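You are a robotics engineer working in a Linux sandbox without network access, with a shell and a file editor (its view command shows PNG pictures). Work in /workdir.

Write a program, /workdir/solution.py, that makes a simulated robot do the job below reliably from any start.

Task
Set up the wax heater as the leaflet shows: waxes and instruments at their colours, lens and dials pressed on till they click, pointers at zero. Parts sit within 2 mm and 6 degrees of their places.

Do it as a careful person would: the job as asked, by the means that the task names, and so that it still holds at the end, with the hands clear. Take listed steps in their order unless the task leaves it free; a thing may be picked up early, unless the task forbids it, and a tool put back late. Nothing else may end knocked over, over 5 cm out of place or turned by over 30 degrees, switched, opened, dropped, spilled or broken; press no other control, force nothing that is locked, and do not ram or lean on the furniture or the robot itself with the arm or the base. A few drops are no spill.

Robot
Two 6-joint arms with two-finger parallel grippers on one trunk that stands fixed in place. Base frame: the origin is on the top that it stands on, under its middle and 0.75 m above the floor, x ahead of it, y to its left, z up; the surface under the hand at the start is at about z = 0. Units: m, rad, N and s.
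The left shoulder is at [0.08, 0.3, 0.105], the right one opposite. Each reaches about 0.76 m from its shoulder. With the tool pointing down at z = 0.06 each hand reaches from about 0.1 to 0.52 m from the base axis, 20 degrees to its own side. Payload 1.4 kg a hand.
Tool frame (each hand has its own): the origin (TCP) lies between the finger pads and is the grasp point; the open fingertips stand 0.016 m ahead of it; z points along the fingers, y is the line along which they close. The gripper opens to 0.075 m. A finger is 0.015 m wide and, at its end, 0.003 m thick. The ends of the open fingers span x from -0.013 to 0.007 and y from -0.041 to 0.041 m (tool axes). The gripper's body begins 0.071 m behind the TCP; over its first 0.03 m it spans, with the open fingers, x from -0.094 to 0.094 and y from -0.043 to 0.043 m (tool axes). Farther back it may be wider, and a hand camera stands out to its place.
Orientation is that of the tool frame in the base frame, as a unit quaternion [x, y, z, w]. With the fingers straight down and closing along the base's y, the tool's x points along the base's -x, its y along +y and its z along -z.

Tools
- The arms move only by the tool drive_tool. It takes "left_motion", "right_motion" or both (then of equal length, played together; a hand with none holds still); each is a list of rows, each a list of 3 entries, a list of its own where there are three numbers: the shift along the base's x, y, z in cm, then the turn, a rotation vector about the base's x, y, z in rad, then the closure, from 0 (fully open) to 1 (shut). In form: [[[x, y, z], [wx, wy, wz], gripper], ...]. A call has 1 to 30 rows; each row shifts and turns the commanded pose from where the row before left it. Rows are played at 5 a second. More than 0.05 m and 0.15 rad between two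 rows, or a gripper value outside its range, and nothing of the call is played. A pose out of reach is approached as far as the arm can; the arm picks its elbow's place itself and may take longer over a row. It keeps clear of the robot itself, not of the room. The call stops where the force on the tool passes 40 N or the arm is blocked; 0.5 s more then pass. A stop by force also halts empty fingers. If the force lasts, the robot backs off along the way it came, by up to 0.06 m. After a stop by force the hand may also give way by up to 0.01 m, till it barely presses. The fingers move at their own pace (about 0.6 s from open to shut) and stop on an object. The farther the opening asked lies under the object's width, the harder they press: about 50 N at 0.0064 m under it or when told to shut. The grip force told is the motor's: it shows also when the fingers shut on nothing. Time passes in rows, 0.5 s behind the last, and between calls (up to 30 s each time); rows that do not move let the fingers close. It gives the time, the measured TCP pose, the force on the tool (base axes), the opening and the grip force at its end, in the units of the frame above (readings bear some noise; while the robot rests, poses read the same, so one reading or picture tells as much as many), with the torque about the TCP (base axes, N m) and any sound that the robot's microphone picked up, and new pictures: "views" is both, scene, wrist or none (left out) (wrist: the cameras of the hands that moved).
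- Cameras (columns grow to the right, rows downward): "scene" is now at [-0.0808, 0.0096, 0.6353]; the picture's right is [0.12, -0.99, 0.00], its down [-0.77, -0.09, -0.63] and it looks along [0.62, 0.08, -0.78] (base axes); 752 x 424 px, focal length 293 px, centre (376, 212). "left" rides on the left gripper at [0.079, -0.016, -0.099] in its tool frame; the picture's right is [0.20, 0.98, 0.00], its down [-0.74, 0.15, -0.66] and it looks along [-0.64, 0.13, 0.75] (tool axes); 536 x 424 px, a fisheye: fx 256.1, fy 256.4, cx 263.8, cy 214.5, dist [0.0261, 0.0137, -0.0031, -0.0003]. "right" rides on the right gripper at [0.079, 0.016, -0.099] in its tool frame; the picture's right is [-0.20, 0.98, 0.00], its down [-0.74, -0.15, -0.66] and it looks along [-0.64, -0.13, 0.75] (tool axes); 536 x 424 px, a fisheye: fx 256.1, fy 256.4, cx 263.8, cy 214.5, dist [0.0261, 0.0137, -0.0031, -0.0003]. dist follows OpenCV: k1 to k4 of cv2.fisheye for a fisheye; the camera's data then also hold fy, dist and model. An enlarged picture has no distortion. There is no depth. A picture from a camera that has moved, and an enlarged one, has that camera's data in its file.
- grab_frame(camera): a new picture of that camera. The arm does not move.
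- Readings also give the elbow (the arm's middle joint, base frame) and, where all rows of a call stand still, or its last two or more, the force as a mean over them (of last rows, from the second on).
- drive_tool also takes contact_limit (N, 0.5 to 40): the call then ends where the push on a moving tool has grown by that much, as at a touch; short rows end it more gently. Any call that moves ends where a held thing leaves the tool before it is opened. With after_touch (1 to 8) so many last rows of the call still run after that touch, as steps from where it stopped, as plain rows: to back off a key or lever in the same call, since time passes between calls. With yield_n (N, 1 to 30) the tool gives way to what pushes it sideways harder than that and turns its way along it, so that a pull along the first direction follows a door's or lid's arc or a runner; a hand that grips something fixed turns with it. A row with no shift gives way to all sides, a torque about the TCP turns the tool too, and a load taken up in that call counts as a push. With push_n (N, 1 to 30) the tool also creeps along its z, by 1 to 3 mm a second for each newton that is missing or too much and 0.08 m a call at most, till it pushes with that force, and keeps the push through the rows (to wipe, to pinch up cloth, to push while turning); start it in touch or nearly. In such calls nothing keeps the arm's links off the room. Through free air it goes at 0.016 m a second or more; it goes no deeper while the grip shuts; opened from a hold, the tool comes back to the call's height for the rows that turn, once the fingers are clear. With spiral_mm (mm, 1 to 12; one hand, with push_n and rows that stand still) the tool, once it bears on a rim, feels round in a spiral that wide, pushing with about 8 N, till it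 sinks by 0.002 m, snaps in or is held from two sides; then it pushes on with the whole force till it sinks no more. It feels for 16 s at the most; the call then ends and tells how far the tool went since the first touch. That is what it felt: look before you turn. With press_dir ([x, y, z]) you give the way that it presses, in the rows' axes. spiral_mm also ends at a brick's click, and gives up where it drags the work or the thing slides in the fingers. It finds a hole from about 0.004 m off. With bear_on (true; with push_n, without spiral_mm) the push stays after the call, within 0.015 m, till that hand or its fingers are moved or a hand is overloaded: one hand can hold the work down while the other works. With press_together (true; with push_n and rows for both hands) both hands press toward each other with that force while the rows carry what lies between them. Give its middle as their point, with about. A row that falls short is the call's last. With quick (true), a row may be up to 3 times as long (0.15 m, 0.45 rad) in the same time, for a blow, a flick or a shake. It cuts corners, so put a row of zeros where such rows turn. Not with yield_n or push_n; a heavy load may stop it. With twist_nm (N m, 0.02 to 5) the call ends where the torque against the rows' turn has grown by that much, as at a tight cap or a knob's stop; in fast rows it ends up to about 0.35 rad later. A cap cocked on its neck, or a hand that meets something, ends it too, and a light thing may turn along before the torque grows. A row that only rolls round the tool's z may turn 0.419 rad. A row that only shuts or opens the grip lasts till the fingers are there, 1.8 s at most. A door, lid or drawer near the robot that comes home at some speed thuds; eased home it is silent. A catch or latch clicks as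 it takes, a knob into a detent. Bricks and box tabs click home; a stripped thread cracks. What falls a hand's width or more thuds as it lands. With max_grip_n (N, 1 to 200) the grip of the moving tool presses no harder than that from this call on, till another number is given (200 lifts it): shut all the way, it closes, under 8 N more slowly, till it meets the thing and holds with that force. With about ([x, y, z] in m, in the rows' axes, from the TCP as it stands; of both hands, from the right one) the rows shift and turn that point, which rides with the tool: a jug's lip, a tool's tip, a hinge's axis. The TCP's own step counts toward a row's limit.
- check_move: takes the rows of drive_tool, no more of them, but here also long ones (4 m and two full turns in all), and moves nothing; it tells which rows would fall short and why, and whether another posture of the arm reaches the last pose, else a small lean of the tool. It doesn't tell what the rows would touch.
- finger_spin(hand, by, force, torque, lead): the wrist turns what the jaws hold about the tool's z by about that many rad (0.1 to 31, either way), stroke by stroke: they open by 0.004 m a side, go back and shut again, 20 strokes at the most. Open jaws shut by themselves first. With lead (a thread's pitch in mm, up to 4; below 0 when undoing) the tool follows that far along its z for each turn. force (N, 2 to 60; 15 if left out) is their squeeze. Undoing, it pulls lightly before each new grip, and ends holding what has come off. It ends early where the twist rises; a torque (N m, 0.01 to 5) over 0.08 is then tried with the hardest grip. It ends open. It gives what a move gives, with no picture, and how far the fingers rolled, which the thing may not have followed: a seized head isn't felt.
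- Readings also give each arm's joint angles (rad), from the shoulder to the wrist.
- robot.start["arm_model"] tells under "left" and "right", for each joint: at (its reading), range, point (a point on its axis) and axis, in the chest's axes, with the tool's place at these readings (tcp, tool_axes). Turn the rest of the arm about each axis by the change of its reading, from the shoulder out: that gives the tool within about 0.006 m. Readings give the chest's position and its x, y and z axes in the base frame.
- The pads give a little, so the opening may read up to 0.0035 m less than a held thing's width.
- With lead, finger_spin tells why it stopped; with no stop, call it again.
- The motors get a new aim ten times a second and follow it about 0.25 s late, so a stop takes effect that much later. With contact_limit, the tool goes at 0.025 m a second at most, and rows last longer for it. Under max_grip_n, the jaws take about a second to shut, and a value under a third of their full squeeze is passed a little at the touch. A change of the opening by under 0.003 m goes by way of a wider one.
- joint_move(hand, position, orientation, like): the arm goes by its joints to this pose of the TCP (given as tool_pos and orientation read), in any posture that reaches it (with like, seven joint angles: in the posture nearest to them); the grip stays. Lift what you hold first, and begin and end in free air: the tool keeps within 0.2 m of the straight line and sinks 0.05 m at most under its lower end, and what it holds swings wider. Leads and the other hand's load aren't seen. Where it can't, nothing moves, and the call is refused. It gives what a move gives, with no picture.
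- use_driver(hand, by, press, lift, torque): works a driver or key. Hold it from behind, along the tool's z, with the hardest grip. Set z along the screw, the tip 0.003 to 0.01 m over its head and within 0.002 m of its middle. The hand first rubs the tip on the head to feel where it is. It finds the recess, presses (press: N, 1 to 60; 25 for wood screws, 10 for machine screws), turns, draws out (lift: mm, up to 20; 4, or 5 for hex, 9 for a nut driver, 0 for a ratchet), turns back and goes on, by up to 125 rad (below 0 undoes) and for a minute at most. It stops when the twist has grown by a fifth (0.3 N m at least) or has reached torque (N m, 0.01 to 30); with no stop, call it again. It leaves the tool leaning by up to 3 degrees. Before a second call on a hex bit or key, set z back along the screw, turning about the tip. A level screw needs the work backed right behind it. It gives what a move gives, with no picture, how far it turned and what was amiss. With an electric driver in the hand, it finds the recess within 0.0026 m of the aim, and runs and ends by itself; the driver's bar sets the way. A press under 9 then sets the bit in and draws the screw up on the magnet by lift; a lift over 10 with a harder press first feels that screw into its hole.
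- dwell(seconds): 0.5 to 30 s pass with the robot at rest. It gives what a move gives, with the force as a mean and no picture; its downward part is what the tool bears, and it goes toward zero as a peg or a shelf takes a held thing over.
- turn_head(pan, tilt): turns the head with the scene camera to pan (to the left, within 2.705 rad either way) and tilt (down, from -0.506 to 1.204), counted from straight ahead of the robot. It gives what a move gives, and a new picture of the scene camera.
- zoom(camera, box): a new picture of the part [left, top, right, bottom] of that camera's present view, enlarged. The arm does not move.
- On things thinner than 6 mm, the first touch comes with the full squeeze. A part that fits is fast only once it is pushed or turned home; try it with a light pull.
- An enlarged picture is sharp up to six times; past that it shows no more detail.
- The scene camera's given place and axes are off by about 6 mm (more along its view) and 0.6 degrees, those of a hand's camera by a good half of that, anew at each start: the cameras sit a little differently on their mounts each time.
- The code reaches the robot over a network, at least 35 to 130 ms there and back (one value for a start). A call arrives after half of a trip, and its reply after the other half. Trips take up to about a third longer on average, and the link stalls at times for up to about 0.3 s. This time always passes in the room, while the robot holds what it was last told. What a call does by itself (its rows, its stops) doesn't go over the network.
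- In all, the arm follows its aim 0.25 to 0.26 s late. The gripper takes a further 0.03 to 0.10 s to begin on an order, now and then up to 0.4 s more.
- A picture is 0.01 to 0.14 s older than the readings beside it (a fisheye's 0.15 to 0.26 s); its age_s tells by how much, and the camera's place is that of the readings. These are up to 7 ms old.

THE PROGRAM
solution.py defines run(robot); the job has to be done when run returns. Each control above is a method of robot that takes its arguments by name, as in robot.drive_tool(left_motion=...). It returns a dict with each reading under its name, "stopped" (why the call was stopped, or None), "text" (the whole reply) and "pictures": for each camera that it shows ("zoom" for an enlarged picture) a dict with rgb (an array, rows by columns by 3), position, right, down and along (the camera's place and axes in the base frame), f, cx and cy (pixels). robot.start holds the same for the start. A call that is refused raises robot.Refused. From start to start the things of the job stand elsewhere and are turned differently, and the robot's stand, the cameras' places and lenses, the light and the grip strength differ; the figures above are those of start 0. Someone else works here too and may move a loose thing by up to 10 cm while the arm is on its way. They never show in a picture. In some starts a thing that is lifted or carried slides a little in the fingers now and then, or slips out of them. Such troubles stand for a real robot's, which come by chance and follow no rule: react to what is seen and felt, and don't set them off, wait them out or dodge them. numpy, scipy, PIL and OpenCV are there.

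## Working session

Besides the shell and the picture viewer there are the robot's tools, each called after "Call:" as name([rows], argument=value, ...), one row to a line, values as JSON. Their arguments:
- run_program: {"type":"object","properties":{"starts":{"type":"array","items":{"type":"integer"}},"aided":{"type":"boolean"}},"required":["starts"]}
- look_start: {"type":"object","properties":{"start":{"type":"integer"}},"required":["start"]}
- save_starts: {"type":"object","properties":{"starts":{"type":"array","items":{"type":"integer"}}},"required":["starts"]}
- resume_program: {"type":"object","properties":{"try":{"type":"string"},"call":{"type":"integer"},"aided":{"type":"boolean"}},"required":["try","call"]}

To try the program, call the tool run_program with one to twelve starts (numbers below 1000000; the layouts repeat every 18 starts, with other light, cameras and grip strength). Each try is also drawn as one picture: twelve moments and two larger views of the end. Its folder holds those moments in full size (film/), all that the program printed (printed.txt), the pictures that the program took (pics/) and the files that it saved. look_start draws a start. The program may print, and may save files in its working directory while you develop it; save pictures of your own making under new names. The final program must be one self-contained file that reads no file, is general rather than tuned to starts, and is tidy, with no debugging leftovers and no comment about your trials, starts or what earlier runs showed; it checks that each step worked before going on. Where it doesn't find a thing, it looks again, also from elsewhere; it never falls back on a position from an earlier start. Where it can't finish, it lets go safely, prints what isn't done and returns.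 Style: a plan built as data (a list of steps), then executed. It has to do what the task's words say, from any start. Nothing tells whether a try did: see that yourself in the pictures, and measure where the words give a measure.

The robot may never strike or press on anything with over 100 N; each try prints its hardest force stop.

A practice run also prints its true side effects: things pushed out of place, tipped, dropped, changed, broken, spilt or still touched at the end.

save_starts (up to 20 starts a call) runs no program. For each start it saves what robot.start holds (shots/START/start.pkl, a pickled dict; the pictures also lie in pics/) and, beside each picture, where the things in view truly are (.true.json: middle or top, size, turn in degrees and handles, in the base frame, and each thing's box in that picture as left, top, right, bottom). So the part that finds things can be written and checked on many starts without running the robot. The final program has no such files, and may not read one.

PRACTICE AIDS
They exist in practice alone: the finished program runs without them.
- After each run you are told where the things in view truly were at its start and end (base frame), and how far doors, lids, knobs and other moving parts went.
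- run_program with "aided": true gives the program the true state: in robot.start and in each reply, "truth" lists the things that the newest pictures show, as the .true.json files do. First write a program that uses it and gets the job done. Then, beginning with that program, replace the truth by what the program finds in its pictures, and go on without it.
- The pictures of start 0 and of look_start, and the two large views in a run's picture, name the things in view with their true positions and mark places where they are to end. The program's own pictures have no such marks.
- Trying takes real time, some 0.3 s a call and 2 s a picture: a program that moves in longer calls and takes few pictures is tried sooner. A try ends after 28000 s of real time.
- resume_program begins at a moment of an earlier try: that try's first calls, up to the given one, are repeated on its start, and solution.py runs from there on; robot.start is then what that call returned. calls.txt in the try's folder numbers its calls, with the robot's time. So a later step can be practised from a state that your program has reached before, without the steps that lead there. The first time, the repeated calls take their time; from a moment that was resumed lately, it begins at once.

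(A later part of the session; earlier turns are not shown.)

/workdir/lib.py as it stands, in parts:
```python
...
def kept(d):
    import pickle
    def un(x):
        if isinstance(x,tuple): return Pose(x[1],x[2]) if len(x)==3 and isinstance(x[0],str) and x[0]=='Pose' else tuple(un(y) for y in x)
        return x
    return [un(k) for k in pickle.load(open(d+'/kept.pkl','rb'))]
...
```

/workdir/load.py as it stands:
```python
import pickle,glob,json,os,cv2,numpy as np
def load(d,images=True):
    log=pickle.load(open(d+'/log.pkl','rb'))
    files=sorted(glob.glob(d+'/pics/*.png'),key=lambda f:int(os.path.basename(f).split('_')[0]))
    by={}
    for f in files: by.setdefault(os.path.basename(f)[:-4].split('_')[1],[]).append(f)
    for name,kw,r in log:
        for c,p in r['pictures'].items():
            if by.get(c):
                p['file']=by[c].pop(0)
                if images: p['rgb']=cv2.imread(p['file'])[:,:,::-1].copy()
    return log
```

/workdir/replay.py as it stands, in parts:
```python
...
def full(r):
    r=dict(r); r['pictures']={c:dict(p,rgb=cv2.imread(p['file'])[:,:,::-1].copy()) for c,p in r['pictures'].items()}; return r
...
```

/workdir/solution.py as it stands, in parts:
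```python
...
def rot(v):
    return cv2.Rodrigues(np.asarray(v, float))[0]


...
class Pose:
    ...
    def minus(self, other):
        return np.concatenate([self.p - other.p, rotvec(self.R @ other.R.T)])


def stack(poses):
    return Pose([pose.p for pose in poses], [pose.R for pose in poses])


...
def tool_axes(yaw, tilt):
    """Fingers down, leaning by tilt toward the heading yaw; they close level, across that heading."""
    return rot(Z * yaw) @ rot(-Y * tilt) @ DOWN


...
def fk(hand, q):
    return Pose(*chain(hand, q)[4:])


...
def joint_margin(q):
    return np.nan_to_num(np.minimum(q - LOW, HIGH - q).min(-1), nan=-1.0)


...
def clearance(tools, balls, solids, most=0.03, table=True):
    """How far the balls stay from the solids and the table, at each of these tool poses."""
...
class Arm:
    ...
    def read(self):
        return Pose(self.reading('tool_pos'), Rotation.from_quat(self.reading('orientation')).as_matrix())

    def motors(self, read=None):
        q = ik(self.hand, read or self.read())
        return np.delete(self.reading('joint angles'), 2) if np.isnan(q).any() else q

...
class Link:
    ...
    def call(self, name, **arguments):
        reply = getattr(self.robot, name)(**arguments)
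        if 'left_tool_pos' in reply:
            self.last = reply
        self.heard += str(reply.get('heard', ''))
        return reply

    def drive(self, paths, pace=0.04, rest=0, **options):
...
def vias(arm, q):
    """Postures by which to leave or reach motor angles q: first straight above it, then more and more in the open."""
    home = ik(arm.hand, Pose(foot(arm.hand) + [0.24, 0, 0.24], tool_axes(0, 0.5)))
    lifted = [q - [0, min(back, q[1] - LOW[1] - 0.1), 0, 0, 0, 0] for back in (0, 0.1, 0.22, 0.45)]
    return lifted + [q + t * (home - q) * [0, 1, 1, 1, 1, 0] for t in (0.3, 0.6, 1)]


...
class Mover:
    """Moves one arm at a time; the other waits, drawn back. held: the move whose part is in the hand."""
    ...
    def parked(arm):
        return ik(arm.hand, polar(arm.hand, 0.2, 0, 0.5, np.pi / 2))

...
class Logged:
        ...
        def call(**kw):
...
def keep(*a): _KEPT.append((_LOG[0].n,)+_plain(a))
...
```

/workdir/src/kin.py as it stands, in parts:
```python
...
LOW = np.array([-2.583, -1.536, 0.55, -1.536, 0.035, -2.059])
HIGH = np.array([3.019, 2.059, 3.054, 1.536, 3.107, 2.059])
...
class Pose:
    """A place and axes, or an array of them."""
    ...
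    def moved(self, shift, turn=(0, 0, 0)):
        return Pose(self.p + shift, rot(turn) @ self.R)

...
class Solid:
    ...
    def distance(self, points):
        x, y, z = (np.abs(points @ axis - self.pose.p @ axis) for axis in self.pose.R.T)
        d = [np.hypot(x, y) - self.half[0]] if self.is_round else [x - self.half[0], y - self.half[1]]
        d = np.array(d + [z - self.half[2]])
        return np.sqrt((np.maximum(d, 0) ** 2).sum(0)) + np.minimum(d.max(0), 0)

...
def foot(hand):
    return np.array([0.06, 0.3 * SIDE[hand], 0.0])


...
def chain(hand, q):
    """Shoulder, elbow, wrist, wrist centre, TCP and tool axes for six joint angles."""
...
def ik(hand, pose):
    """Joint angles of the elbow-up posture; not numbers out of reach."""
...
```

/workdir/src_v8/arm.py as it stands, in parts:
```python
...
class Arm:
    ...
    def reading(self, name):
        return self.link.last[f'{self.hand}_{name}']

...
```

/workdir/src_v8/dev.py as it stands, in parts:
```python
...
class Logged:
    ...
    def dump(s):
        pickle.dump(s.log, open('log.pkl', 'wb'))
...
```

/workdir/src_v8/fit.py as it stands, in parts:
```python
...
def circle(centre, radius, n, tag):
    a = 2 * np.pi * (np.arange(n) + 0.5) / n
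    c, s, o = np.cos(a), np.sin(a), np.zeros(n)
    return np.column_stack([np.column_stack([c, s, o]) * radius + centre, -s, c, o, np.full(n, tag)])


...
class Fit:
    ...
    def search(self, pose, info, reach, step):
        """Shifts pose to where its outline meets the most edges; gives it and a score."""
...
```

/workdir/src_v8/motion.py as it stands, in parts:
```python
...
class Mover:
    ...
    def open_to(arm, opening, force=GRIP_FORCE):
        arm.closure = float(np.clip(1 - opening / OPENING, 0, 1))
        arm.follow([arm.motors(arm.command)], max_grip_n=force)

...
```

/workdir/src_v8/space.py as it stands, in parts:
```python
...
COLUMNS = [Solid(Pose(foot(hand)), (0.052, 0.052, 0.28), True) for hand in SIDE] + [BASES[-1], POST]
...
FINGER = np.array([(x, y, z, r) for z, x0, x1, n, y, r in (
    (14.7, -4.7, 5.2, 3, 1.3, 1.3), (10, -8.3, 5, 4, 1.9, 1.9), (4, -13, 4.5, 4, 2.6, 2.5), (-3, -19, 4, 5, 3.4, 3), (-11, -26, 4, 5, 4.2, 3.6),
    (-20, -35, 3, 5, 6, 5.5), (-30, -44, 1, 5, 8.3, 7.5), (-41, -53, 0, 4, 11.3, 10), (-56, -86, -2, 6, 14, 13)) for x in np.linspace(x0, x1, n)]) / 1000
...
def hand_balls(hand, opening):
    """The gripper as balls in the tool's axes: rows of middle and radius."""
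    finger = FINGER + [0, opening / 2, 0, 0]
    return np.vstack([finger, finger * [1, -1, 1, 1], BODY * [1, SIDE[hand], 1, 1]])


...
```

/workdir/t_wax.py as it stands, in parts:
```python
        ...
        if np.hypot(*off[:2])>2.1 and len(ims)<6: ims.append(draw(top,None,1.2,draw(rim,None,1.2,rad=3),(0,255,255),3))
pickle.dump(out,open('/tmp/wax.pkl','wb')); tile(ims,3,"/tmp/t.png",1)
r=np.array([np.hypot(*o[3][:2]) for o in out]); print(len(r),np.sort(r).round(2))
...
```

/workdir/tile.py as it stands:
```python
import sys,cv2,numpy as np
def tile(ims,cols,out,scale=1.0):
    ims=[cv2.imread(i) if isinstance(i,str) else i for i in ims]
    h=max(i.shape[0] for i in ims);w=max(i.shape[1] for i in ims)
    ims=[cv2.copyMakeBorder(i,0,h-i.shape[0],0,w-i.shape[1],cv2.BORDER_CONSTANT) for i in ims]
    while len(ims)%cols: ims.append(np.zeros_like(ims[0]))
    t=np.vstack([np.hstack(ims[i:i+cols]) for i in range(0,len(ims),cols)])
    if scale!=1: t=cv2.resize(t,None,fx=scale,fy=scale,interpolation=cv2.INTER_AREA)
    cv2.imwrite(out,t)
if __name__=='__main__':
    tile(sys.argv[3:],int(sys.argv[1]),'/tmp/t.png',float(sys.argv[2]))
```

```bash
cd /workdir; cat > t_guard.py <<'E'
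import pickle,re,glob
D=[]
for d in sorted(glob.glob('runs/0*_start*')):
    try: L=pickle.load(open(d+'/log.pkl','rb'))
    except Exception as e: continue
    last=None
    for i,(a,k,r) in enumerate(L):
        if 'left_tool_pos' in r: last=r
        if a!='check_move' or last is None: continue
        key=list(k)[0]; hand=key.split('_')[0]
        T=Pose(np.array(last[hand+'_tool_pos']),Rotation.from_quat(last[hand+'_orientation']).as_matrix())
        m=re.search(r'\(row (\d+): ([^;)]*)(?:; short by ([\d.]+) m)?',r['text'])
        bad=int(m.group(1)) if m else 99
        why=m.group(2) if m else ''
        for n,row in enumerate(k[key],1):
            T=T.moved(np.array(row[0])/100,np.array(row[1]))
            if n>bad: break
            D.append((d,i,n,hand,T.p,T.R,row[2],last[hand+'_grip_width'],n==bad,why if n==bad else '',float(m.group(3) or 0) if n==bad else 0))
pickle.dump(D,open('guard.pkl','wb'))
import collections
print(len(D),collections.Counter(x[9] for x in D))
print(collections.Counter(x[0] for x in D if x[8]))
E
python3 py.py t_guard.py; cat src/kin.py | sed -n 60,151p
```

```text
    return Pose([pose.p for pose in poses], [pose.R for pose in poses])


class Solid:
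    """A box about its pose's origin or, if round, an upright cylinder."""

    def __init__(self, pose, half, is_round=False):
        self.pose, self.half, self.is_round = pose, np.array(half, float), is_round

    def distance(self, points):
        x, y, z = (np.abs(points @ axis - self.pose.p @ axis) for axis in self.pose.R.T)
        d = [np.hypot(x, y) - self.half[0]] if self.is_round else [x - self.half[0], y - self.half[1]]
        d = np.array(d + [z - self.half[2]])
        return np.sqrt((np.maximum(d, 0) ** 2).sum(0)) + np.minimum(d.max(0), 0)

    def hides(self, points, eye, grow=0.0):
        """Whether the solid lies between each point and the eye."""
        p, d, half = (points - self.pose.p) @ self.pose.R, (eye - points) @ self.pose.R + 1e-12, self.half + grow
        a, b = (-half - p) / d, (half - p) / d
        if self.is_round:
            dd, pd, pp = ((u[..., :2] * v[..., :2]).sum(-1, keepdims=True) for u, v in ((d, d), (p, d), (p, p)))
            root = np.sqrt(np.maximum(pd * pd - dd * (pp - half[0] ** 2), 0))
            a[..., :2], b[..., :2] = (-pd - root) / dd, (root - pd) / dd
        return np.maximum(np.minimum(a, b).max(-1), 0) < np.minimum(np.maximum(a, b).min(-1), 1)

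    def corners(self):
        if self.is_round:
            a = np.arange(16) * np.pi / 8
            ring = [(x, y, z) for x, y in zip(np.cos(a), np.sin(a)) for z in (-1, 1)]
        else:
            ring = [(x, y, z) for x in (-1, 1) for y in (-1, 1) for z in (-1, 1)]
        return self.pose @ (ring * self.half)


def foot(hand):
    return np.array([0.06, 0.3 * SIDE[hand], 0.0])


def tool_axes(yaw, tilt):
    """Fingers down, leaning by tilt toward the heading yaw; they close level, across that heading."""
    return rot(Z * yaw) @ rot(-Y * tilt) @ DOWN


def chain(hand, q):
    """Shoulder, elbow, wrist, wrist centre, TCP and tool axes for six joint angles."""
    s = SIDE[hand]
    R = rot(-s * Z * q[0])
    shoulder = foot(hand) + R @ [SHOULDER_R, 0, SHOULDER_Z]
    R = R @ rot(Y * q[1])
    elbow = shoulder + R[:, 2] * UPPER
    R = R @ rot(Y * (q[2] - np.pi / 2))
    wrist = elbow + R @ [FORE[0], 0, FORE[1]]
    R = R @ rot(Y * (q[3] - np.pi / 2))
    centre = wrist - R[:, 2] * WRIST
    R = R @ rot(s * X * (q[4] - np.pi / 2)) @ rot(s * Z * q[5]) @ DOWN
    return shoulder, elbow, wrist, centre, centre + R @ TOOL, R


def fk(hand, q):
    return Pose(*chain(hand, q)[4:])


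def ik(hand, pose):
    """Joint angles of the elbow-up posture; not numbers out of reach."""
    s = SIDE[hand]
    x, y, z = np.moveaxis(pose.p - pose.R @ TOOL - foot(hand), -1, 0)
    az = np.arctan2(y, x)
    first, second, high = np.moveaxis(pose.R * DOWN.diagonal(), (-2, -1), (0, 1))
    out, across = first * np.cos(az) + second * np.sin(az), second * np.cos(az) - first * np.sin(az)
    pitch = np.arctan2(out[2], high[2])
    roll = np.arctan2(-across[2], np.hypot(out[2], high[2]))
    ahead = out * np.cos(pitch) - high * np.sin(pitch)
    r = np.hypot(x, y) - SHOULDER_R + WRIST * np.sin(pitch)
    h = z - SHOULDER_Z + WRIST * np.cos(pitch)
    fore = np.hypot(*FORE)
    c = (r * r + h * h - UPPER ** 2 - fore ** 2) / (2 * UPPER * fore)
    bend = np.arccos(np.where(np.abs(c) < 1, c, np.nan))
    q1 = np.arctan2(r, h) - np.arctan2(fore * np.sin(bend), UPPER + fore * c)
    q2 = bend + np.arctan2(FORE[1], FORE[0])
    return np.stack([-s * az, q1, q2, pitch + np.pi - q1 - q2, s * roll + np.pi / 2, s * np.arctan2(-ahead[1], ahead[0])], -1)


def joint_margin(q):
    return np.nan_to_num(np.minimum(q - LOW, HIGH - q).min(-1), nan=-1.0)


def heading_of(R):
    return np.arctan2(R[1, 0], R[0, 0])


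def flat(pose, level=0.0):
    return Pose([*pose.p[:2], level], rot(Z * heading_of(pose.R)))Traceback (most recent call last):
  File "/workdir/py.py", line 1, in <module>
    import sys; sys.path.insert(0,"/workdir"); exec(open(sys.argv[1]).read())
                                               ~~~~^^^^^^^^^^^^^^^^^^^^^^^^^^
  File "<string>", line 11, in <module>
NameError: name 'Pose' is not defined
```

```bash
cd /workdir; sed -i '1i from lib import *' t_guard.py; python3 py.py t_guard.py
```

```text
81531 Counter({'': 79176, "the arm would meet the robot's body": 2233, 'joint 4 at its end (1 is at the shoulder': 78, 'the arm would meet the other arm': 43, "the arm can't take that pose from this posture": 1})
Counter({'runs/017_start40': 793, 'runs/024_start99': 638, 'runs/012_start2': 322, 'runs/015_start9': 150, 'runs/015_start12': 75, 'runs/016_start15': 59, 'runs/017_start35': 52, 'runs/015_start22': 47, 'runs/014_start4': 46, 'runs/024_start102': 18, 'runs/016_start16': 13, 'runs/017_start18': 13, 'runs/024_start101': 12, 'runs/014_start1': 11, 'runs/015_start10': 11, 'runs/017_start19': 11, 'runs/015_start23': 10, 'runs/014_start3': 9, 'runs/019_start73': 7, 'runs/022_start1': 7, 'runs/024_start93': 7, 'runs/018_start57': 6, 'runs/013_start2': 5, 'runs/016_start20': 5, 'runs/017_start21': 5, 'runs/014_start0': 3, 'runs/019_start72': 3, 'runs/019_start74': 3, 'runs/015_start24': 2, 'runs/017_start31': 2, 'runs/020_start1': 2, 'runs/024_start103': 2, 'runs/003_start0': 1, 'runs/015_start11': 1, 'runs/016_start13': 1, 'runs/016_start14': 1, 'runs/016_start8': 1, 'runs/020_start2': 1})
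```

```bash
cd /workdir; cat > t_guard2.py <<'E'
from lib import *
import pickle
D=pickle.load(open('guard.pkl','rb'))
D=[x for x in D if x[9] in ('',"the arm would meet the robot's body") and not x[0].startswith('runs/003')]
P=np.array([x[4] for x in D]);R=np.array([x[5] for x in D]);H=np.array([x[3] for x in D]);C=np.array([x[6] for x in D]);W=np.array([x[7] for x in D]);B=np.array([x[8] for x in D]);S=np.array([x[10] for x in D])
print('closure vs width mismatch', np.percentile(np.abs((1-C)*.075-W),[50,90,99]))
# mirror all to the left
M=np.diag([1,-1,1.])
r=H=='right'
P[r]=P[r]@M; R[r]=M@R[r]@M
T=Pose(P,R)
def feats(T,W):
    out=[]
    pts=T@hand_balls('left',0)[:,:3]
    n=len(FINGER)
    pts[:,:n]+=T.R[:,None,:,1]*W[:,None,None]/2; pts[:,n:2*n]-=T.R[:,None,:,1]*W[:,None,None]/2
    return pts
pts=feats(T,W); rad=hand_balls('left',0)[:,3]
own=(COLUMNS[0].distance(pts)-rad).min(1); oth=(COLUMNS[1].distance(pts)-rad).min(1); mid=np.minimum((COLUMNS[2].distance(pts)-rad).min(1),(COLUMNS[3].distance(pts)-rad).min(1))
which=np.argmin([own,oth,mid],0)
for w in range(3):
    d=[own,oth,mid][w]; m=(which==w)
    print(w,'bad',np.percentile(d[m&B],[0,5,25,50,75,95,100])*1000 if (m&B).any() else None,(m&B).sum(),'ok',np.percentile(d[m&~B],[0,.01,.1,.5,1,5])*1000)
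m=(which==0)&(own<.09)
np.savez('guard.npz',P=P[m],R=R[m],W=W[m],B=B[m],S=S[m],C=C[m])
print(m.sum(),(m&B).sum())
import matplotlib
E
python3 py.py t_guard2.py
```

```text
closure vs width mismatch [0.0002 0.0004 0.0349]
0 bad [-72.6269 -33.5925  -2.7698   3.3763  20.2211  30.7549  47.9668] 2023 ok [-72.4551 -64.5088 -43.9895 -25.2165 -14.1315   9.8928]
1 bad [-28.8787 -15.1027   3.5825  21.1025  36.804   45.2212  53.1904] 56 ok [-41.8746 -41.7156 -40.2568 -19.6441 -14.5848   0.2807]
2 bad [-42.4872 -28.4451 -16.8684  -9.2363  -2.0336  20.1762  48.407 ] 154 ok [-20.0526 -17.8438 -13.2804  -7.0048  -4.4239   8.9185]
48600 2023Traceback (most recent call last):
  File "/workdir/py.py", line 1, in <module>
    import sys; sys.path.insert(0,"/workdir"); exec(open(sys.argv[1]).read())
                                               ~~~~^^^^^^^^^^^^^^^^^^^^^^^^^^
  File "<string>", line 27, in <module>
ModuleNotFoundError: No module named 'matplotlib'
```

```bash
cd /workdir; cat > t_guard3.py <<'E'
from lib import *
from scipy.optimize import least_squares
z=np.load('guard.npz'); P,R,W,B,S,C=[z[k] for k in 'P R W B S C'.split()]
# dedupe
key=np.round(np.c_[P*500,R.reshape(-1,9)*30,W*200,B]).astype(int); _,u=np.unique(key,axis=0,return_index=True)
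P,R,W,B,S,C=[a[u] for a in (P,R,W,B,S,C)]
print(len(P),B.sum())
T=Pose(P,R); q=ik('left',T)
ok=np.isfinite(q).all(1); P,R,W,B,S,C,q=[a[ok] for a in (P,R,W,B,S,C,q)]; T=Pose(P,R)
n=len(FINGER); balls=hand_balls('left',0); rad=balls[:,3]
def P3(W):
    pts=T@balls[:,:3]
    pts[:,:n]+=T.R[:,None,:,1]*W[:,None,None]/2; pts[:,n:2*n]-=T.R[:,None,:,1]*W[:,None,None]/2
    return pts
group=np.r_[np.tile(np.where(FINGER[:,2]>-.015,0,np.where(FINGER[:,2]>-.05,1,2)),2),[3]*12,4,4,5,6,6,6,7]
F=foot('left')
for name,WW in (('width',W),('closure',(1-C)*.075),('none',W*0+.04)):
    pts=P3(WW); rr=np.hypot(pts[...,0]-F[0],pts[...,1]-F[1]); zz=pts[...,2]
    def margin(x,detail=False):
        a=rr-x[0]; b=zz-x[1]
        d=np.hypot(np.maximum(a,0),np.maximum(b,0))+np.minimum(np.maximum(a,b),0)-rad-x[2:][group]
        return d.argmin(1) if detail else d.min(1)
    def res(x):
        m=margin(x)*np.where(B,1,-1)
        return np.r_[np.logaddexp(0,m/.001)*np.where(B,1,1),x[2:]*20]
    x=least_squares(res,np.r_[.06,.13,np.ones(8)*.01],loss='soft_l1',x_scale=.01).x
    m=margin(x)
    print(name,x*1000,'bad as ok',(B&(m>0)).sum(),(B&(m>.003)).sum(),'ok as bad',(~B&(m<0)).sum(),(~B&(m<-.003)).sum())
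    print(np.bincount(group[margin(x,True)][B],minlength=8), np.bincount(group[margin(x,True)][B&(m>.003)],minlength=8),np.bincount(group[margin(x,True)][~B&(m<-.003)],minlength=8))
E
time python3 py.py t_guard3.py
```

```text
28579 1073
width [-137.4355   30.7435  210.9932    3.8099  223.979     3.4901    2.2772    4.2275    3.6921  207.9641] bad as ok 397 307 ok as bad 435 232
[266   0 702   0   0   0   0 105] [ 78   0 194   0   0   0   0  35] [ 56   0 154   0   0   0   0  22]
closure [-138.0546   30.3651  211.5856   17.7597  224.6303   16.0294   11.0075   19.5428   16.8482  208.681 ] bad as ok 397 308 ok as bad 434 235
[266   0 702   0   0   0   0 105] [ 78   0 195   0   0   0   0  35] [ 58   0 155   0   0   0   0  22]
none [-133.1194   26.2234  208.5664  -24.8996  225.7876  -24.9722   -1.9824  -13.3098  -15.8151  206.6545] bad as ok 467 383 ok as bad 489 332
[249   0 721   0   0   0   0 103] [ 64   0 290   0   0   0   0  29] [ 52   0 258   0   0   0   0  22]
real	2m57.009s
user	2m33.479s
sys	0m40.467s
```

```bash
cd /workdir; cat mk.sh; cat src/dev.py; cat src/e6.py; sed -n 1,30p src/kin.py
```

```text
cd /workdir; [ $# = 0 ] && set plan motion sight job
cat $(for f in kin cam fit turned shapes parts survey space arm "$@" dev; do echo src/$f.py; done) > solution.py

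# ---- development logging (not part of the final program)
import pickle, time as _time, resource
CAP = 1100
class Logged:
    def __init__(s, robot):
        s._r = robot; s.start = robot.start; s.Refused = robot.Refused; s.log = [('start', {}, s._strip(robot.start))]; s.n = 0
    def _strip(s, r):
        o = {k: v for k, v in r.items() if k != 'pictures'}
        o['pictures'] = {c: {k: v for k, v in p.items() if k != 'rgb'} for c, p in (r.get('pictures') or {}).items()}
        return o
    def __getattr__(s, name):
        def call(**kw):
            s.n += 1
            if s.n > CAP: raise SystemError('call cap')
            try:
                r = getattr(s._r, name)(**kw)
            except s.Refused as e:
                s.log.append((name, kw, {'refused': str(e), 'pictures': {}})); raise
            s.log.append((name, kw, s._strip(r)))
            return r
        return call
    def dump(s):
        pickle.dump(s.log, open('log.pkl', 'wb'))
np.set_printoptions(precision=1,suppress=True,linewidth=200,legacy='1.25')
_OUT=open('out.txt','w'); _KEPT=[]; _LOG=[None]
def say(*a): print('[%d]'%_LOG[0].n,*['%.3g'%x if isinstance(x,(float,np.floating)) else x for x in a],file=_OUT,flush=True)
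def _plain(x):
    if isinstance(x,Pose): return ('Pose',x.p,x.R)
    return tuple(_plain(y) for y in x) if isinstance(x,(list,tuple)) else x
def keep(*a): _KEPT.append((_LOG[0].n,)+_plain(a))
def _dev(go):
    def run(robot):
        robot=_LOG[0]=Logged(robot); t=_time.process_time()
        try: go(robot)
        except Exception:
            import traceback; say(traceback.format_exc())
        finally:
            say('cpu',_time.process_time()-t,'MB',resource.getrusage(0).ru_maxrss//1000); robot.dump(); pickle.dump(_KEPT,open('kept.pkl','wb'))
    return run
run=_dev(run)
def polar(h,r,az,z,tilt,yaw=0):
    return Pose(foot(h)+[r*np.cos(az),r*np.sin(az),z],tool_axes(az+yaw,np.radians(tilt)))
def run(robot):
    L=Link(robot); a=Arm(L,'right'); rng=np.random.default_rng(0)
    def rec(tag,goal): keep(tag,goal,a.motors(a.command),a.motors(),np.r_[a.reading('wrist_force'),a.reading('torque')],L.last['clock'],L.last['stopped'])
    a.follow([a.solve(polar('right',0.3,0,0.2,25)),a.solve(polar('right',0.3,0.9,0.14,10))],rest=2)
    q0=a.motors()
    for tag,amps in (('none',[]),('d6',[20,-16,12,-9,7,-5]),('d10',[16,-14,12,-11,10,-9,8,-7,6,-5]),('slow',[12,12,-10,-10,8,8,-6,-6,4,4])):
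        for i in range(8):
            g=q0+rng.normal(size=6)*0.008
            a.follow([g+k*0.001*np.array([1,1,1,-1,1,1]) for k in amps]+[g]); rec(tag,g)
    L.call('dwell',seconds=2); rec('dwell',g)
    a.closure=1.0
    for yaw,tilt in ((0,0),(1.2,15)):
        a.follow([a.solve(polar('right',0.3,0.9,0.07,tilt,yaw))],rest=2)
        for z in np.arange(0.05,-0.03,-0.008):
            a.follow([a.solve(polar('right',0.3,0.9,z,tilt,yaw))],pace=0.01,rest=2); rec('press',z)
            if a.reading('wrist_force')[2]>22 or L.last['stopped']: break
        a.follow([a.solve(polar('right',0.3,0.9,0.07,tilt,yaw))])
    say(L.last['text'])
import copy
import functools

import cv2
import numpy as np
from scipy.spatial.transform import Rotation

# ---------------------------------------------------------------- geometry
X, Y, Z = np.eye(3)
DOWN = np.diag([-1.0, 1.0, -1.0])
SIDE = {'left': 1.0, 'right': -1.0}
LOW = np.array([-2.583, -1.536, 0.55, -1.536, 0.035, -2.059])
HIGH = np.array([3.019, 2.059, 3.054, 1.536, 3.107, 2.059])
SHOULDER_R, SHOULDER_Z, UPPER, FORE, WRIST = 0.02, 0.105, 0.264, (0.245, 0.06), 0.074
TOOL = np.array([0.044, 0.0, 0.1663])


def rot(v):
    return cv2.Rodrigues(np.asarray(v, float))[0]


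def rotvec(R):
    return Rotation.from_matrix(R).as_rotvec()


def unit(v):
    return np.asarray(v, float) / np.linalg.norm(v)


class Pose:
```

```bash
cd /workdir; cat > src/e10.py <<'E'
def run(robot):
    job=Mover(robot); L=job.link; rng=np.random.default_rng(int(abs(robot.start['left_tool_pos'][2])*1e5))
    L.drive({a:[job.parked(a)] for a in job.arms},rest=2)
    for a in job.arms:
      for target,count in ((foot(a.hand),330),(np.array([.015,0,0]),110),(foot(a.hand)*[1,-1,1],40)):
        n=0
        while n<count:
            az=rng.uniform(-2.3,2.3); d=np.array([np.cos(az),np.sin(az),0]); z=rng.uniform(.015,.07) if rng.random()<.75 else rng.uniform(.07,.2)
            R=tool_axes(rng.uniform(-np.pi,np.pi),rng.uniform(-.9,.9))@rot(X*rng.normal()*.1)
            T=stack([Pose(target+d*r+Z*z,R) for r in np.linspace(.2,.06,21)])
            w=rng.choice([0,.02,.035,.05,.075])
            q=ik(a.hand,T); good=joint_margin(q)>.02
            gap=clearance(T,hand_balls(a.hand,w),COLUMNS,.1,False)
            k=np.flatnonzero(gap>.045)
            if not len(k) or k[0]>0: continue
            k0=k[-1] if (np.diff(k)==1).all() else k[0]
            k1=np.argmin(np.r_[good[k0:],False])+k0
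            if k1-k0<4 or gap[k1-1]>.0: continue
            poses=[T[i] for i in range(k0,k1)][:14]
            fine=[poses[0].moved((poses[-1].p-poses[0].p)*t) for t in np.linspace(0,1,19)]
            q0=a.motors(a.command); v=vias(a,q[k0])[-1]
            lead=[fk(a.hand,x) for x in [*np.linspace(q0,v,6)[1:],*np.linspace(v,q[k0],7)[1:-1]]]
            P=[a.command]+lead+fine
            rows=[[(x[:3]*100).tolist(),x[3:].tolist(),float(1-w/.075)] for x in (b.minus(c) for c,b in zip(P,P[1:]))]
            try: t=L.call('check_move',**{a.hand+'_motion':rows})['text']
            except robot.Refused as e: t='refused '+str(e)
            keep('probe',a.hand,target,w,stack(fine),t,a.command); n+=1
E
sh mk.sh plan motion e10; python3 - <<'E'
import re
s=open('/workdir/solution.py').read()
compile(s,'s','exec'); print(len(s))
E
```

```text
94381
```

Call:
run_program(starts=[0,1])

```text
start 0: the program ran to its end; ended at 123 s after 961 calls; force stops 0; side effects: none; picture: runs/025_start0/film.png
truly, at the start (base frame, m): wax heater middle [0.368, 0.068, 0.028], turned -92.0 degrees; steel wax pot middle [0.55, 0.464, 0.019], turned -121.0 degrees; red wax plug middle [0.139, 0.2, 0.013], turned -113.0 degrees; clear pot lid middle [0.538, 0.358, 0.012], turned 107.0 degrees; steel wax pot middle [0.291, 0.277, 0.027], turned -174.0 degrees; pink wax plug middle [0.45, 0.45, 0.021], turned -88.0 degrees; clear pot lid middle [0.352, 0.512, 0.012], turned 170.0 degrees; steel wax pot middle [0.452, 0.278, 0.027], turned 165.0 degrees; blue wax plug middle [0.284, 0.482, 0.017], turned 132.0 degrees; clear pot lid middle [0.157, 0.117, 0.012], turned 74.0 degrees; steel wax pot middle [0.205, 0.01, 0.019], turned 44.0 degrees; green wax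 plug middle [0.078, 0.464, 0.013], turned 28.0 degrees; clear pot lid middle [0.34, 0.365, 0.02], turned -93.0 degrees; instrument stand middle [0.495, -0.398, 0.015], turned -129.0 degrees; orange waxing instrument middle [0.455, -0.21, 0.062], turned -90.0 degrees; purple waxing instrument middle [0.455, -0.28, 0.062], turned -90.0 degrees
truly, at the end (base frame, m): wax heater middle [0.368, 0.068, 0.028], turned -92.0 degrees; steel wax pot middle [0.55, 0.464, 0.019], turned -121.0 degrees; red wax plug middle [0.139, 0.2, 0.013], turned -113.0 degrees; clear pot lid middle [0.538, 0.358, 0.012], turned 107.0 degrees; steel wax pot middle [0.291, 0.277, 0.027], turned -174.0 degrees; pink wax plug middle [0.45, 0.45, 0.021], turned -88.0 degrees; clear pot lid middle [0.352, 0.512, 0.012], turned 170.0 degrees; steel wax pot middle [0.452, 0.278, 0.027], turned 165.0 degrees; blue wax plug middle [0.284, 0.482, 0.017], turned 132.0 degrees; clear pot lid middle [0.157, 0.117, 0.012], turned 74.0 degrees; steel wax pot middle [0.205, 0.01, 0.019], turned 44.0 degrees; green wax plug middle [0.078, 0.464, 0.013], turned 28.0 degrees; clear pot lid middle [0.34, 0.365, 0.02], turned -93.0 degrees; instrument stand middle [0.495, -0.398, 0.015], turned -129.0 degrees; orange waxing instrument middle [0.455, -0.21, 0.062], turned -90.0 degrees; purple waxing instrument middle [0.455, -0.28, 0.062], turned -90.0 degrees

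start 1: the program ran to its end; ended at 88 s after 961 calls; force stops 0; side effects: none; picture: runs/025_start1/film.png
truly, at the start (base frame, m): wax heater middle [0.371, -0.14, 0.028], turned -91.0 degrees; steel wax pot middle [0.384, 0.192, 0.027], turned 143.0 degrees; red wax plug middle [0.538, 0.251, 0.013], turned -84.0 degrees; clear pot lid middle [0.357, -0.001, 0.015], turned -10.0 degrees; steel wax pot middle [0.369, 0.09, 0.027], turned -141.0 degrees; pink wax plug middle [0.505, 0.167, 0.013], turned -12.0 degrees; clear pot lid middle [0.306, 0.147, 0.02], turned -95.0 degrees; steel wax pot middle [0.376, 0.308, 0.019], turned -54.0 degrees; blue wax plug middle [0.148, 0.248, 0.013], turned -56.0 degrees; clear pot lid middle [0.472, 0.247, 0.02], turned 44.0 degrees; steel wax pot middle [0.453, 0.082, 0.027], turned -84.0 degrees; green wax plug middle [0.213, -0.047, 0.013], turned -2.0 degrees; clear pot lid middle [0.123, -0.025, 0.012], turned 6.0 degrees; instrument stand middle [0.155, -0.164, 0.015], turned -125.0 degrees; orange waxing instrument middle [0.455, -0.41, 0.062], turned -90.0 degrees; purple waxing instrument middle [0.455, -0.48, 0.062], turned -90.0 degrees
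truly, at the end (base frame, m): wax heater middle [0.371, -0.14, 0.028], turned -91.0 degrees; steel wax pot middle [0.384, 0.192, 0.027], turned 143.0 degrees; red wax plug middle [0.538, 0.251, 0.013], turned -84.0 degrees; clear pot lid middle [0.357, -0.001, 0.015], turned -10.0 degrees; steel wax pot middle [0.369, 0.09, 0.027], turned -141.0 degrees; pink wax plug middle [0.505, 0.167, 0.013], turned -12.0 degrees; clear pot lid middle [0.306, 0.147, 0.02], turned -95.0 degrees; steel wax pot middle [0.376, 0.308, 0.019], turned -54.0 degrees; blue wax plug middle [0.148, 0.248, 0.013], turned -56.0 degrees; clear pot lid middle [0.472, 0.247, 0.02], turned 44.0 degrees; steel wax pot middle [0.453, 0.082, 0.027], turned -84.0 degrees; green wax plug middle [0.213, -0.047, 0.013], turned -2.0 degrees; clear pot lid middle [0.123, -0.025, 0.012], turned 6.0 degrees; instrument stand middle [0.155, -0.164, 0.015], turned -125.0 degrees; orange waxing instrument middle [0.455, -0.41, 0.062], turned -90.0 degrees; purple waxing instrument middle [0.455, -0.48, 0.062], turned -90.0 degrees
```

```bash
cd /workdir
cat > t_guard4.py <<'E'
from lib import *
import re,pickle,collections
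M=np.diag([1,-1,1.]); out=[]; why=collections.Counter()
for d in ('runs/025_start0','runs/025_start1'):
    for k in kept(d):
        if k[1]!='probe': continue
        _,_,hand,target,w,fine,t,cmd=k
        m=re.search(r'\(row (\d+): ([^;)]*)(?:; short by ([\d.]+) m)?',t)
        bad=int(m.group(1))-11 if m else 19
        reason=m.group(2) if m else t[:30]
        why[(tuple(np.round(np.abs(target-foot(hand)),1)),reason,bad<1)]+=1
        if m and (bad<1 or 'meet' not in reason): continue
        P,R=fine.p,fine.R
        if hand=='right': P=P@M; R=M@R@M; target=target@M
        step=np.linalg.norm(P[1]-P[0])
        out.append((target,w,P[min(bad,18)] if m else P[18],(P[1]-P[0]),R[0],bool(m),float(m.group(3) or 0) if m else 0))
for k,v in sorted(why.items()): print(k,v)
pickle.dump(out,open('probe.pkl','wb'))
o=[x for x in out if x[0][1]>.2 and x[5]]
print(np.percentile([np.linalg.norm(x[3])*1000 for x in o],[5,50,95]),np.percentile([x[6]*1000 for x in o],[5,25,50,75,95]))
for w in (0,.02,.035,.05,.075):
    g=[clearance(stack([Pose(x[2]-x[3]/2,x[4])]),hand_balls('left',x[1]),COLUMNS[:1],.1,False)[0]*1000 for x in o if x[1]==w]
    g2=[clearance(stack([Pose(x[2]-x[3]/2,x[4])]),hand_balls('left',.075),COLUMNS[:1],.1,False)[0]*1000 for x in o if x[1]==w]
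    print(w,len(g),np.percentile(g,[5,25,50,75,95]),np.percentile(g2,[5,25,50,75,95]))
E
python3 py.py t_guard4.py
```

```text
((np.float64(0.0), np.float64(0.0), np.float64(0.0)), 'every row is in reach', False) 48
((np.float64(0.0), np.float64(0.0), np.float64(0.0)), "the arm would meet the robot's body", False) 1069
((np.float64(0.0), np.float64(0.0), np.float64(0.0)), "the arm would meet the robot's body", True) 203
((np.float64(0.0), np.float64(0.3), np.float64(0.0)), 'every row is in reach', False) 85
((np.float64(0.0), np.float64(0.3), np.float64(0.0)), "the arm would meet the robot's body", False) 261
((np.float64(0.0), np.float64(0.3), np.float64(0.0)), "the arm would meet the robot's body", True) 94
((np.float64(0.0), np.float64(0.6), np.float64(0.0)), 'every row is in reach', False) 21
((np.float64(0.0), np.float64(0.6), np.float64(0.0)), 'the arm would meet the other arm', False) 61
((np.float64(0.0), np.float64(0.6), np.float64(0.0)), "the arm would meet the robot's body", False) 58
((np.float64(0.0), np.float64(0.6), np.float64(0.0)), "the arm would meet the robot's body", True) 20
[3.1111 5.0556 5.0556] [3. 4. 5. 6. 8.]
0 230 [-15.893    6.8158  19.2811  30.3747  40.9697] [-16.1739   1.6383  10.6331  15.7722  32.9506]
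0.02 198 [-13.245    5.8175  18.8644  29.3424  42.3583] [-14.1221  -0.929   10.1898  15.6585  34.1398]
0.035 199 [-12.6689   1.4397  20.4451  29.5342  43.7432] [-12.6689  -2.2583   8.9016  15.0384  31.3369]
0.05 218 [-16.6867   4.2568  19.3793  26.584   44.8285] [-16.8359   2.417   10.3733  18.2404  37.3949]
0.075 224 [-18.6569  -4.4998   8.9159  23.4101  41.691 ] [-18.6569  -4.4998   8.9159  23.4101  41.691 ]
```

```bash
cd /workdir; cat > t_guard5.py <<'E'
from lib import *
import pickle
from scipy.optimize import least_squares
out=pickle.load(open('probe.pkl','rb'))
o=[x for x in out if x[0][1]>.2 and x[5]]
T=Pose(np.array([x[2]-x[3]/2 for x in o]),np.array([x[4] for x in o]))
F=foot('left'); q=ik('left',T)
balls=hand_balls('left',.075); rad=balls[:,3]; pts=T@balls[:,:3]
group=np.r_[np.tile(np.where(FINGER[:,2]>-.015,0,np.where(FINGER[:,2]>-.05,1,2)),2),[3]*12,4,4,5,6,6,6,7]
ch=[chain('left',a) for a in q]; sh=np.array([c[0] for c in ch]); el=np.array([c[1] for c in ch])
def seg(p,a,b):
    d=b-a; t=np.clip(((p-a[:,None])*d[:,None]).sum(-1)/(d*d).sum(-1)[:,None],0,1)
    return np.linalg.norm(p-a[:,None]-t[...,None]*d[:,None],axis=-1)
up=seg(pts,sh,el)
rr=np.hypot(pts[...,0]-F[0],pts[...,1]-F[1]); zz=pts[...,2]
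def D(x):
    a=rr-x[0]; b=zz-x[1]
    d=np.hypot(np.maximum(a,0),np.maximum(b,0))+np.minimum(np.maximum(a,b),0)
    return np.stack([d,up-x[2]],-1)-(rad+x[3:][group])[:,None]
def res(x): return np.r_[D(x).min((1,2))*1000,x[3:]*100]
x=least_squares(res,np.r_[.07,.12,.05,np.zeros(8)],loss='soft_l1',f_scale=2,x_scale=.01).x
r=res(x)[:len(o)]; print(x*1000,np.percentile(r,[1,5,25,50,75,95,99]))
d=D(x).reshape(len(o),-1).argmin(1); g=group[d//2]; b=d%2
for gi in range(8):
    for bi in range(2):
        m=(g==gi)&(b==bi)
        if m.any(): print(gi,bi,m.sum(),np.percentile(r[m],[5,25,50,75,95]).round(1), 'z',np.percentile(zz[np.arange(len(o)),d//2][m],[5,50,95]).round(3))
# residual vs azimuth of contact for low fingertip contact
i=np.arange(len(o)); c=pts[i,d//2]-F; az=np.degrees(np.arctan2(c[:,1],c[:,0]))
for lo,hi in ((0,.03),(.03,.06),(.06,.1),(.1,.15),(.15,.4)):
    print(lo,hi,[ (int(np.median(r[m])) if m.sum()>2 else None) for a in range(-150,150,20) for m in [(az>a)&(az<=a+20)&(c[:,2]>lo)&(c[:,2]<=hi)]])
E
time python3 py.py t_guard5.py
```

```text
[ 157.0937  215.4948  117.9419 -112.414   -94.7643  -92.7415 -101.4733  -83.7662  -61.1429  -95.5957  -87.1634] [-20.4596 -12.1965  -4.1465  -0.1932   5.9623  21.6408  31.7415]
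0 0 15 [-14.4  -3.9  -1.2   4.4  18.2] z [0.015 0.038 0.12 ]
1 0 135 [-10.4  -3.4  -0.    4.4  20.4] z [0.042 0.096 0.137]
2 0 467 [-8.2 -3.  -0.3  3.4 19.4] z [0.063 0.103 0.128]
5 0 130 [-14.   -6.5  -0.1   8.9  17. ] z [0.156 0.201 0.218]
7 0 81 [-17.9  -7.7   0.1  12.9  26.9] z [0.106 0.144 0.177]
7 1 241 [-11.6  -7.1  -0.4   9.7  25.7] z [0.162 0.188 0.214]
0 0.03 [None, None, None, None, None, None, None, -14, None, None, 6, None, None, None, None]
0.03 0.06 [None, None, None, None, None, -2, -7, -11, -7, -1, None, None, None, None, None]
0.06 0.1 [3, None, None, None, 8, 0, 0, -1, 0, 0, 8, 18, None, 8, 2]
0.1 0.15 [-6, None, -2, 1, 0, -1, -1, 0, 0, -1, 0, 2, 5, 0, -2]
0.15 0.4 [-7, -1, 10, 0, 0, -1, -7, -7, -4, 0, 5, 8, 12, 9, 8]
real	0m3.785s
user	0m6.608s
sys	0m0.108s
```

```bash
cd /workdir; python3 - <<'E'
s=open('src/e10.py').read()
s=s.replace("            w=rng.choice([0,.02,.035,.05,.075])\n","            w=(0,.026,.046)[n*3//count]\n            if abs(a.reading('grip_width')-w)>.003: job.open_to(a,w)\n")
s=s.replace("gap>.045","gap>.05").replace("z=rng.uniform(.015,.07) if rng.random()<.75 else rng.uniform(.07,.2)","z=rng.uniform(.015,.05) if rng.random()<.75 else rng.uniform(.05,.12)")
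s=s.replace("((foot(a.hand),330),(np.array([.015,0,0]),110),(foot(a.hand)*[1,-1,1],40))","((foot(a.hand),360),(np.array([.015,0,0]),150))")
open('src/e10.py','w').write(s)
E
sh mk.sh plan motion e10
```

```text
(no output)
```

Call:
run_program(starts=[1])

```text
start 1: the program ran to its end; ended at 110 s after 1033 calls; force stops 0; side effects: none; picture: runs/026_start1/film.png
truly, at the start (base frame, m): wax heater middle [0.371, -0.14, 0.028], turned -91.0 degrees; steel wax pot middle [0.384, 0.192, 0.027], turned 143.0 degrees; red wax plug middle [0.538, 0.251, 0.013], turned -84.0 degrees; clear pot lid middle [0.357, -0.001, 0.015], turned -10.0 degrees; steel wax pot middle [0.369, 0.09, 0.027], turned -141.0 degrees; pink wax plug middle [0.505, 0.167, 0.013], turned -12.0 degrees; clear pot lid middle [0.306, 0.147, 0.02], turned -95.0 degrees; steel wax pot middle [0.376, 0.308, 0.019], turned -54.0 degrees; blue wax plug middle [0.148, 0.248, 0.013], turned -56.0 degrees; clear pot lid middle [0.472, 0.247, 0.02], turned 44.0 degrees; steel wax pot middle [0.453, 0.082, 0.027], turned -84.0 degrees; green wax plug middle [0.213, -0.047, 0.013], turned -2.0 degrees; clear pot lid middle [0.123, -0.025, 0.012], turned 6.0 degrees; instrument stand middle [0.155, -0.164, 0.015], turned -125.0 degrees; orange waxing instrument middle [0.455, -0.41, 0.062], turned -90.0 degrees; purple waxing instrument middle [0.455, -0.48, 0.062], turned -90.0 degrees
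truly, at the end (base frame, m): wax heater middle [0.371, -0.14, 0.028], turned -91.0 degrees; steel wax pot middle [0.384, 0.192, 0.027], turned 143.0 degrees; red wax plug middle [0.538, 0.251, 0.013], turned -84.0 degrees; clear pot lid middle [0.357, -0.001, 0.015], turned -10.0 degrees; steel wax pot middle [0.369, 0.09, 0.027], turned -141.0 degrees; pink wax plug middle [0.505, 0.167, 0.013], turned -12.0 degrees; clear pot lid middle [0.306, 0.147, 0.02], turned -95.0 degrees; steel wax pot middle [0.376, 0.308, 0.019], turned -54.0 degrees; blue wax plug middle [0.148, 0.248, 0.013], turned -56.0 degrees; clear pot lid middle [0.472, 0.247, 0.02], turned 44.0 degrees; steel wax pot middle [0.453, 0.082, 0.027], turned -84.0 degrees; green wax plug middle [0.213, -0.047, 0.013], turned -2.0 degrees; clear pot lid middle [0.123, -0.025, 0.012], turned 6.0 degrees; instrument stand middle [0.155, -0.164, 0.015], turned -125.0 degrees; orange waxing instrument middle [0.455, -0.41, 0.062], turned -90.0 degrees; purple waxing instrument middle [0.455, -0.48, 0.062], turned -90.0 degrees
```

```bash
cd /workdir; sed -i "s#for d in ('runs/025_start0','runs/025_start1'):#for d in ('runs/025_start0','runs/025_start1','runs/026_start1'):#; s#        step=np.linalg.norm(P\[1\]-P\[0\])#        w=w if '026' in d else .075#" t_guard4.py; sed -i '/^o=\[x for x/,$d' t_guard4.py; python3 py.py t_guard4.py | tail -3
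cat > t_guard6.py <<'E'
from lib import *
import pickle
from scipy.optimize import least_squares
out=pickle.load(open('probe.pkl','rb'))
o=[x for x in out if x[0][1]>.2 and x[5]]
T=Pose(np.array([x[2]-x[3]/2 for x in o]),np.array([x[4] for x in o])); W=np.array([x[1] for x in o])*1000
F=foot('left'); q=ik('left',T); N=len(o)
ch=[chain('left',a) for a in q]; sh=np.array([c[0] for c in ch]); el=np.array([c[1] for c in ch])
loc=lambda p: np.einsum('nji,nj->ni',T.R,p-T.p)*1000
f0=loc(np.tile(F,(N,1))); up=T.R[:,2,:]; S=loc(sh); E=loc(el); ua=(E-S)/264
def seg(p,a,d,t0,t1):
    v=p-a[:,None]; t=np.clip((v*d[:,None]).sum(-1),t0,t1)
    return np.linalg.norm(v-t[...,None]*d[:,None],axis=-1)
def D(x,nf):
    b=x[5:].reshape(-1,4); p=np.broadcast_to(b[:,:3],(N,len(b),3)).copy()
    f=p[:,:nf].copy(); p[:,:nf,1]+=W[:,None]/2; f[:,:,1]=-p[:,:nf,1]; p=np.concatenate([p,f],1); r=np.r_[b[:,3],b[:nf,3]]
    return np.stack([seg(p,f0,up,x[4],x[0]),np.linalg.norm(p-S[:,None],axis=-1)-x[1],seg(p,S,ua,0,264)-x[2]],-1)-r[:,None]
def fit(x,nf):
    for s in (3,1):
        def res(y):
            d=D(y,nf).reshape(N,-1); m=d.min(1)
            return np.r_[m-s*.5*np.log(np.exp(-(d-m[:,None])/(s*.5)).sum(1)),(y-x)*.03]
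        x=least_squares(res,x,loss='soft_l1',f_scale=2,max_nfev=30).x
    r=D(x,nf).reshape(N,-1).min(1); return x,r
fing=[(0,2,8,58),(-15,5,-20,65),(-30,10,-55,75)]
body=[(-80,0,-80,75),(-10,0,-80,75),(-44,0,-130,85),(-44,0,-180,85),(95,-19,-114,80),(50,-10,-120,70)]
x=np.r_[90,5,-10,0,0,np.ravel(fing+body)].astype(float)
x,r=fit(x,3)
print(x[:5]); print(x[5:].reshape(-1,4).round(0)); print(np.percentile(r,[1,5,25,50,75,95,99]))
d=D(x,3).reshape(N,-1).argmin(1)
for g in range(12):
    for b in range(3):
        m=(d//3==g)&(d%3==b)
        if m.any(): print(g,b,m.sum(),np.percentile(r[m],[5,25,50,75,95]).round(1))
np.save('g.npy',x)
E
time python3 py.py t_guard6.py
```

```text
((np.float64(0.0), np.float64(0.6), np.float64(0.0)), 'the arm would meet the other arm', False) 61
((np.float64(0.0), np.float64(0.6), np.float64(0.0)), "the arm would meet the robot's body", False) 58
((np.float64(0.0), np.float64(0.6), np.float64(0.0)), "the arm would meet the robot's body", True) 20
[ 89.8171  -1.1204 -35.944   -0.      60.3631]
[[   3.   -1.    5.   54.]
 [   5.   12.  -31.   51.]
 [ -13.    5.  -61.   73.]
 [-130.   -3.  -59.  120.]
 [ -20.    1.  -76.   90.]
 [ -65.   -1. -374.  275.]
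 [ -44.    0. -180.   85.]
 [   7.   -6. -355.  241.]
 [  93.  -15. -156.  102.]]
[-21.2479 -11.5829  -3.4165  -0.1367   4.8558  18.4718  26.6866]
0 0 16 [-2.  -1.  -0.3  3.6  7.7]
0 1 24 [-3.3 -1.8  0.   1.7  3. ]
1 0 2 [-2.4 -1.5 -0.5  0.6  1.4]
1 1 46 [-3.  -1.2 -0.1  1.6 16.5]
2 1 289 [-5.7 -2.2  0.   2.9 16.4]
3 0 3 [-2.4 -2.  -1.4 -0.7 -0.2]
3 1 85 [-12.4  -6.2   0.3   4.4   9.8]
4 1 118 [-6.7 -3.   0.2  3.3 13.5]
5 1 3 [-4.6 -2.6 -0.   3.1  5.5]
5 2 122 [-13.9  -5.5  -0.2   7.2  17.9]
7 2 368 [-19.4  -7.2  -0.1   9.9  22.8]
8 1 5 [-6.  -2.5  0.2  0.8  4.5]
8 2 378 [-7.5 -3.4 -0.5  8.3 19.2]
9 1 17 [-4.  -1.1 -0.6  0.8  1.4]
10 1 26 [-2.5 -1.1 -0.3  1.3  4.4]
11 1 231 [-6.8 -3.  -0.2  3.  15.6]
real	0m14.602s
user	0m17.222s
sys	0m2.249s
```

```bash
cd /workdir; cat > t_guard7.py <<'E'
exec(open('t_guard6.py').read().split("def fit(")[0])
def fit(x,nf): pass
x=np.load('g.npy'); d=D(x,3).reshape(N,-1); r=d.min(1); a=d.argmin(1)
wr=np.array([c[2] for c in ch]); ce=np.array([c[3] for c in ch])
from scipy.stats import spearmanr
step=np.array([np.linalg.norm(x[3]) for x in o])*1000; short=np.array([x[6] for x in o])*1000
for g,b in ((7,2),(8,2),(5,2),(2,1),(11,1),(4,1),(3,1)):
    m=(a//3==g)&(a%3==b)
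    print(g,b,m.sum(),'q med',np.median(q[m],0).round(2),'sd',q[m].std(0).round(2),'corr',[round(spearmanr(r[m],v[m])[0],2) for v in (*q.T,np.abs(q[:,4]-np.pi/2),np.abs(q[:,5]),W,T.p[:,2],short)])
im=np.full((900,1500,3),255,np.uint8)
for k,(i,j) in enumerate(((1,2),(2,3),(3,4),(4,5),(0,5),(0,4))):
    for n in range(N):
        u=((q[n,i]-LOW[i])/(HIGH[i]-LOW[i])*480+10+500*(k%3),(q[n,j]-LOW[j])/(HIGH[j]-LOW[j])*430+10+450*(k//3))
        c=int(np.clip(r[n]*12,-200,200)); cv2.circle(im,(int(u[0]),int(u[1])),3,(200-max(c,0),200-abs(c),200+min(c,0)),-1)
    cv2.putText(im,f'q{i} q{j}',(20+500*(k%3),30+450*(k//3)),0,.7,(0,0,0))
cv2.imwrite('/tmp/t.png',im)
E
python3 py.py t_guard7.py
```

```text
7 2 368 q med [-0.86 -0.21  2.51  1.06  1.59 -0.24] sd [1.1  0.28 0.13 0.1  0.29 0.66] corr [np.float64(-0.24), np.float64(0.44), np.float64(-0.62), np.float64(0.81), np.float64(-0.1), np.float64(0.05), np.float64(0.11), np.float64(-0.0), np.float64(-0.13), np.float64(0.51), np.float64(-0.08)]
8 2 378 q med [-0.09  0.14  2.32  1.26  1.63 -0.1 ] sd [1.16 0.21 0.1  0.09 0.16 0.19] corr [np.float64(-0.32), np.float64(0.32), np.float64(-0.62), np.float64(0.53), np.float64(0.03), np.float64(0.03), np.float64(-0.08), np.float64(0.1), np.float64(0.15), np.float64(0.3), np.float64(-0.18)]
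5 2 122 q med [-1.03 -0.52  2.62  0.98  1.5  -1.11] sd [1.2  0.14 0.07 0.09 0.36 1.46] corr [np.float64(-0.09), np.float64(0.45), np.float64(-0.69), np.float64(0.65), np.float64(-0.09), np.float64(-0.01), np.float64(0.11), np.float64(-0.01), np.float64(-0.14), np.float64(0.45), np.float64(-0.22)]
2 1 289 q med [-0.42 -0.51  2.53  1.17  1.66  1.02] sd [1.   0.24 0.08 0.11 0.36 0.41] corr [np.float64(-0.19), np.float64(0.29), np.float64(-0.17), np.float64(-0.14), np.float64(-0.22), np.float64(-0.05), np.float64(-0.09), np.float64(-0.05), np.float64(-0.11), np.float64(-0.11), np.float64(-0.29)]
11 1 231 q med [ 0.01 -0.51  2.51  1.18  1.52 -1.16] sd [1.02 0.19 0.07 0.11 0.33 0.39] corr [np.float64(-0.2), np.float64(-0.04), np.float64(-0.09), np.float64(-0.24), np.float64(-0.17), np.float64(-0.02), np.float64(-0.04), np.float64(0.02), np.float64(-0.1), np.float64(-0.07), np.float64(-0.11)]
4 1 118 q med [-0.34 -0.61  2.61  1.16  1.54  0.64] sd [1.01 0.21 0.07 0.1  0.38 1.24] corr [np.float64(-0.23), np.float64(0.3), np.float64(-0.21), np.float64(-0.03), np.float64(-0.13), np.float64(0.01), np.float64(0.01), np.float64(0.11), np.float64(-0.12), np.float64(-0.03), np.float64(-0.2)]
3 1 85 q med [-0.22 -0.53  2.53  1.19  1.52 -1.33] sd [1.1  0.11 0.08 0.11 0.25 1.7 ] corr [np.float64(-0.04), np.float64(0.45), np.float64(-0.15), np.float64(-0.16), np.float64(-0.09), np.float64(-0.11), np.float64(-0.03), np.float64(-0.02), np.float64(0.43), np.float64(-0.09), np.float64(0.13)]
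```

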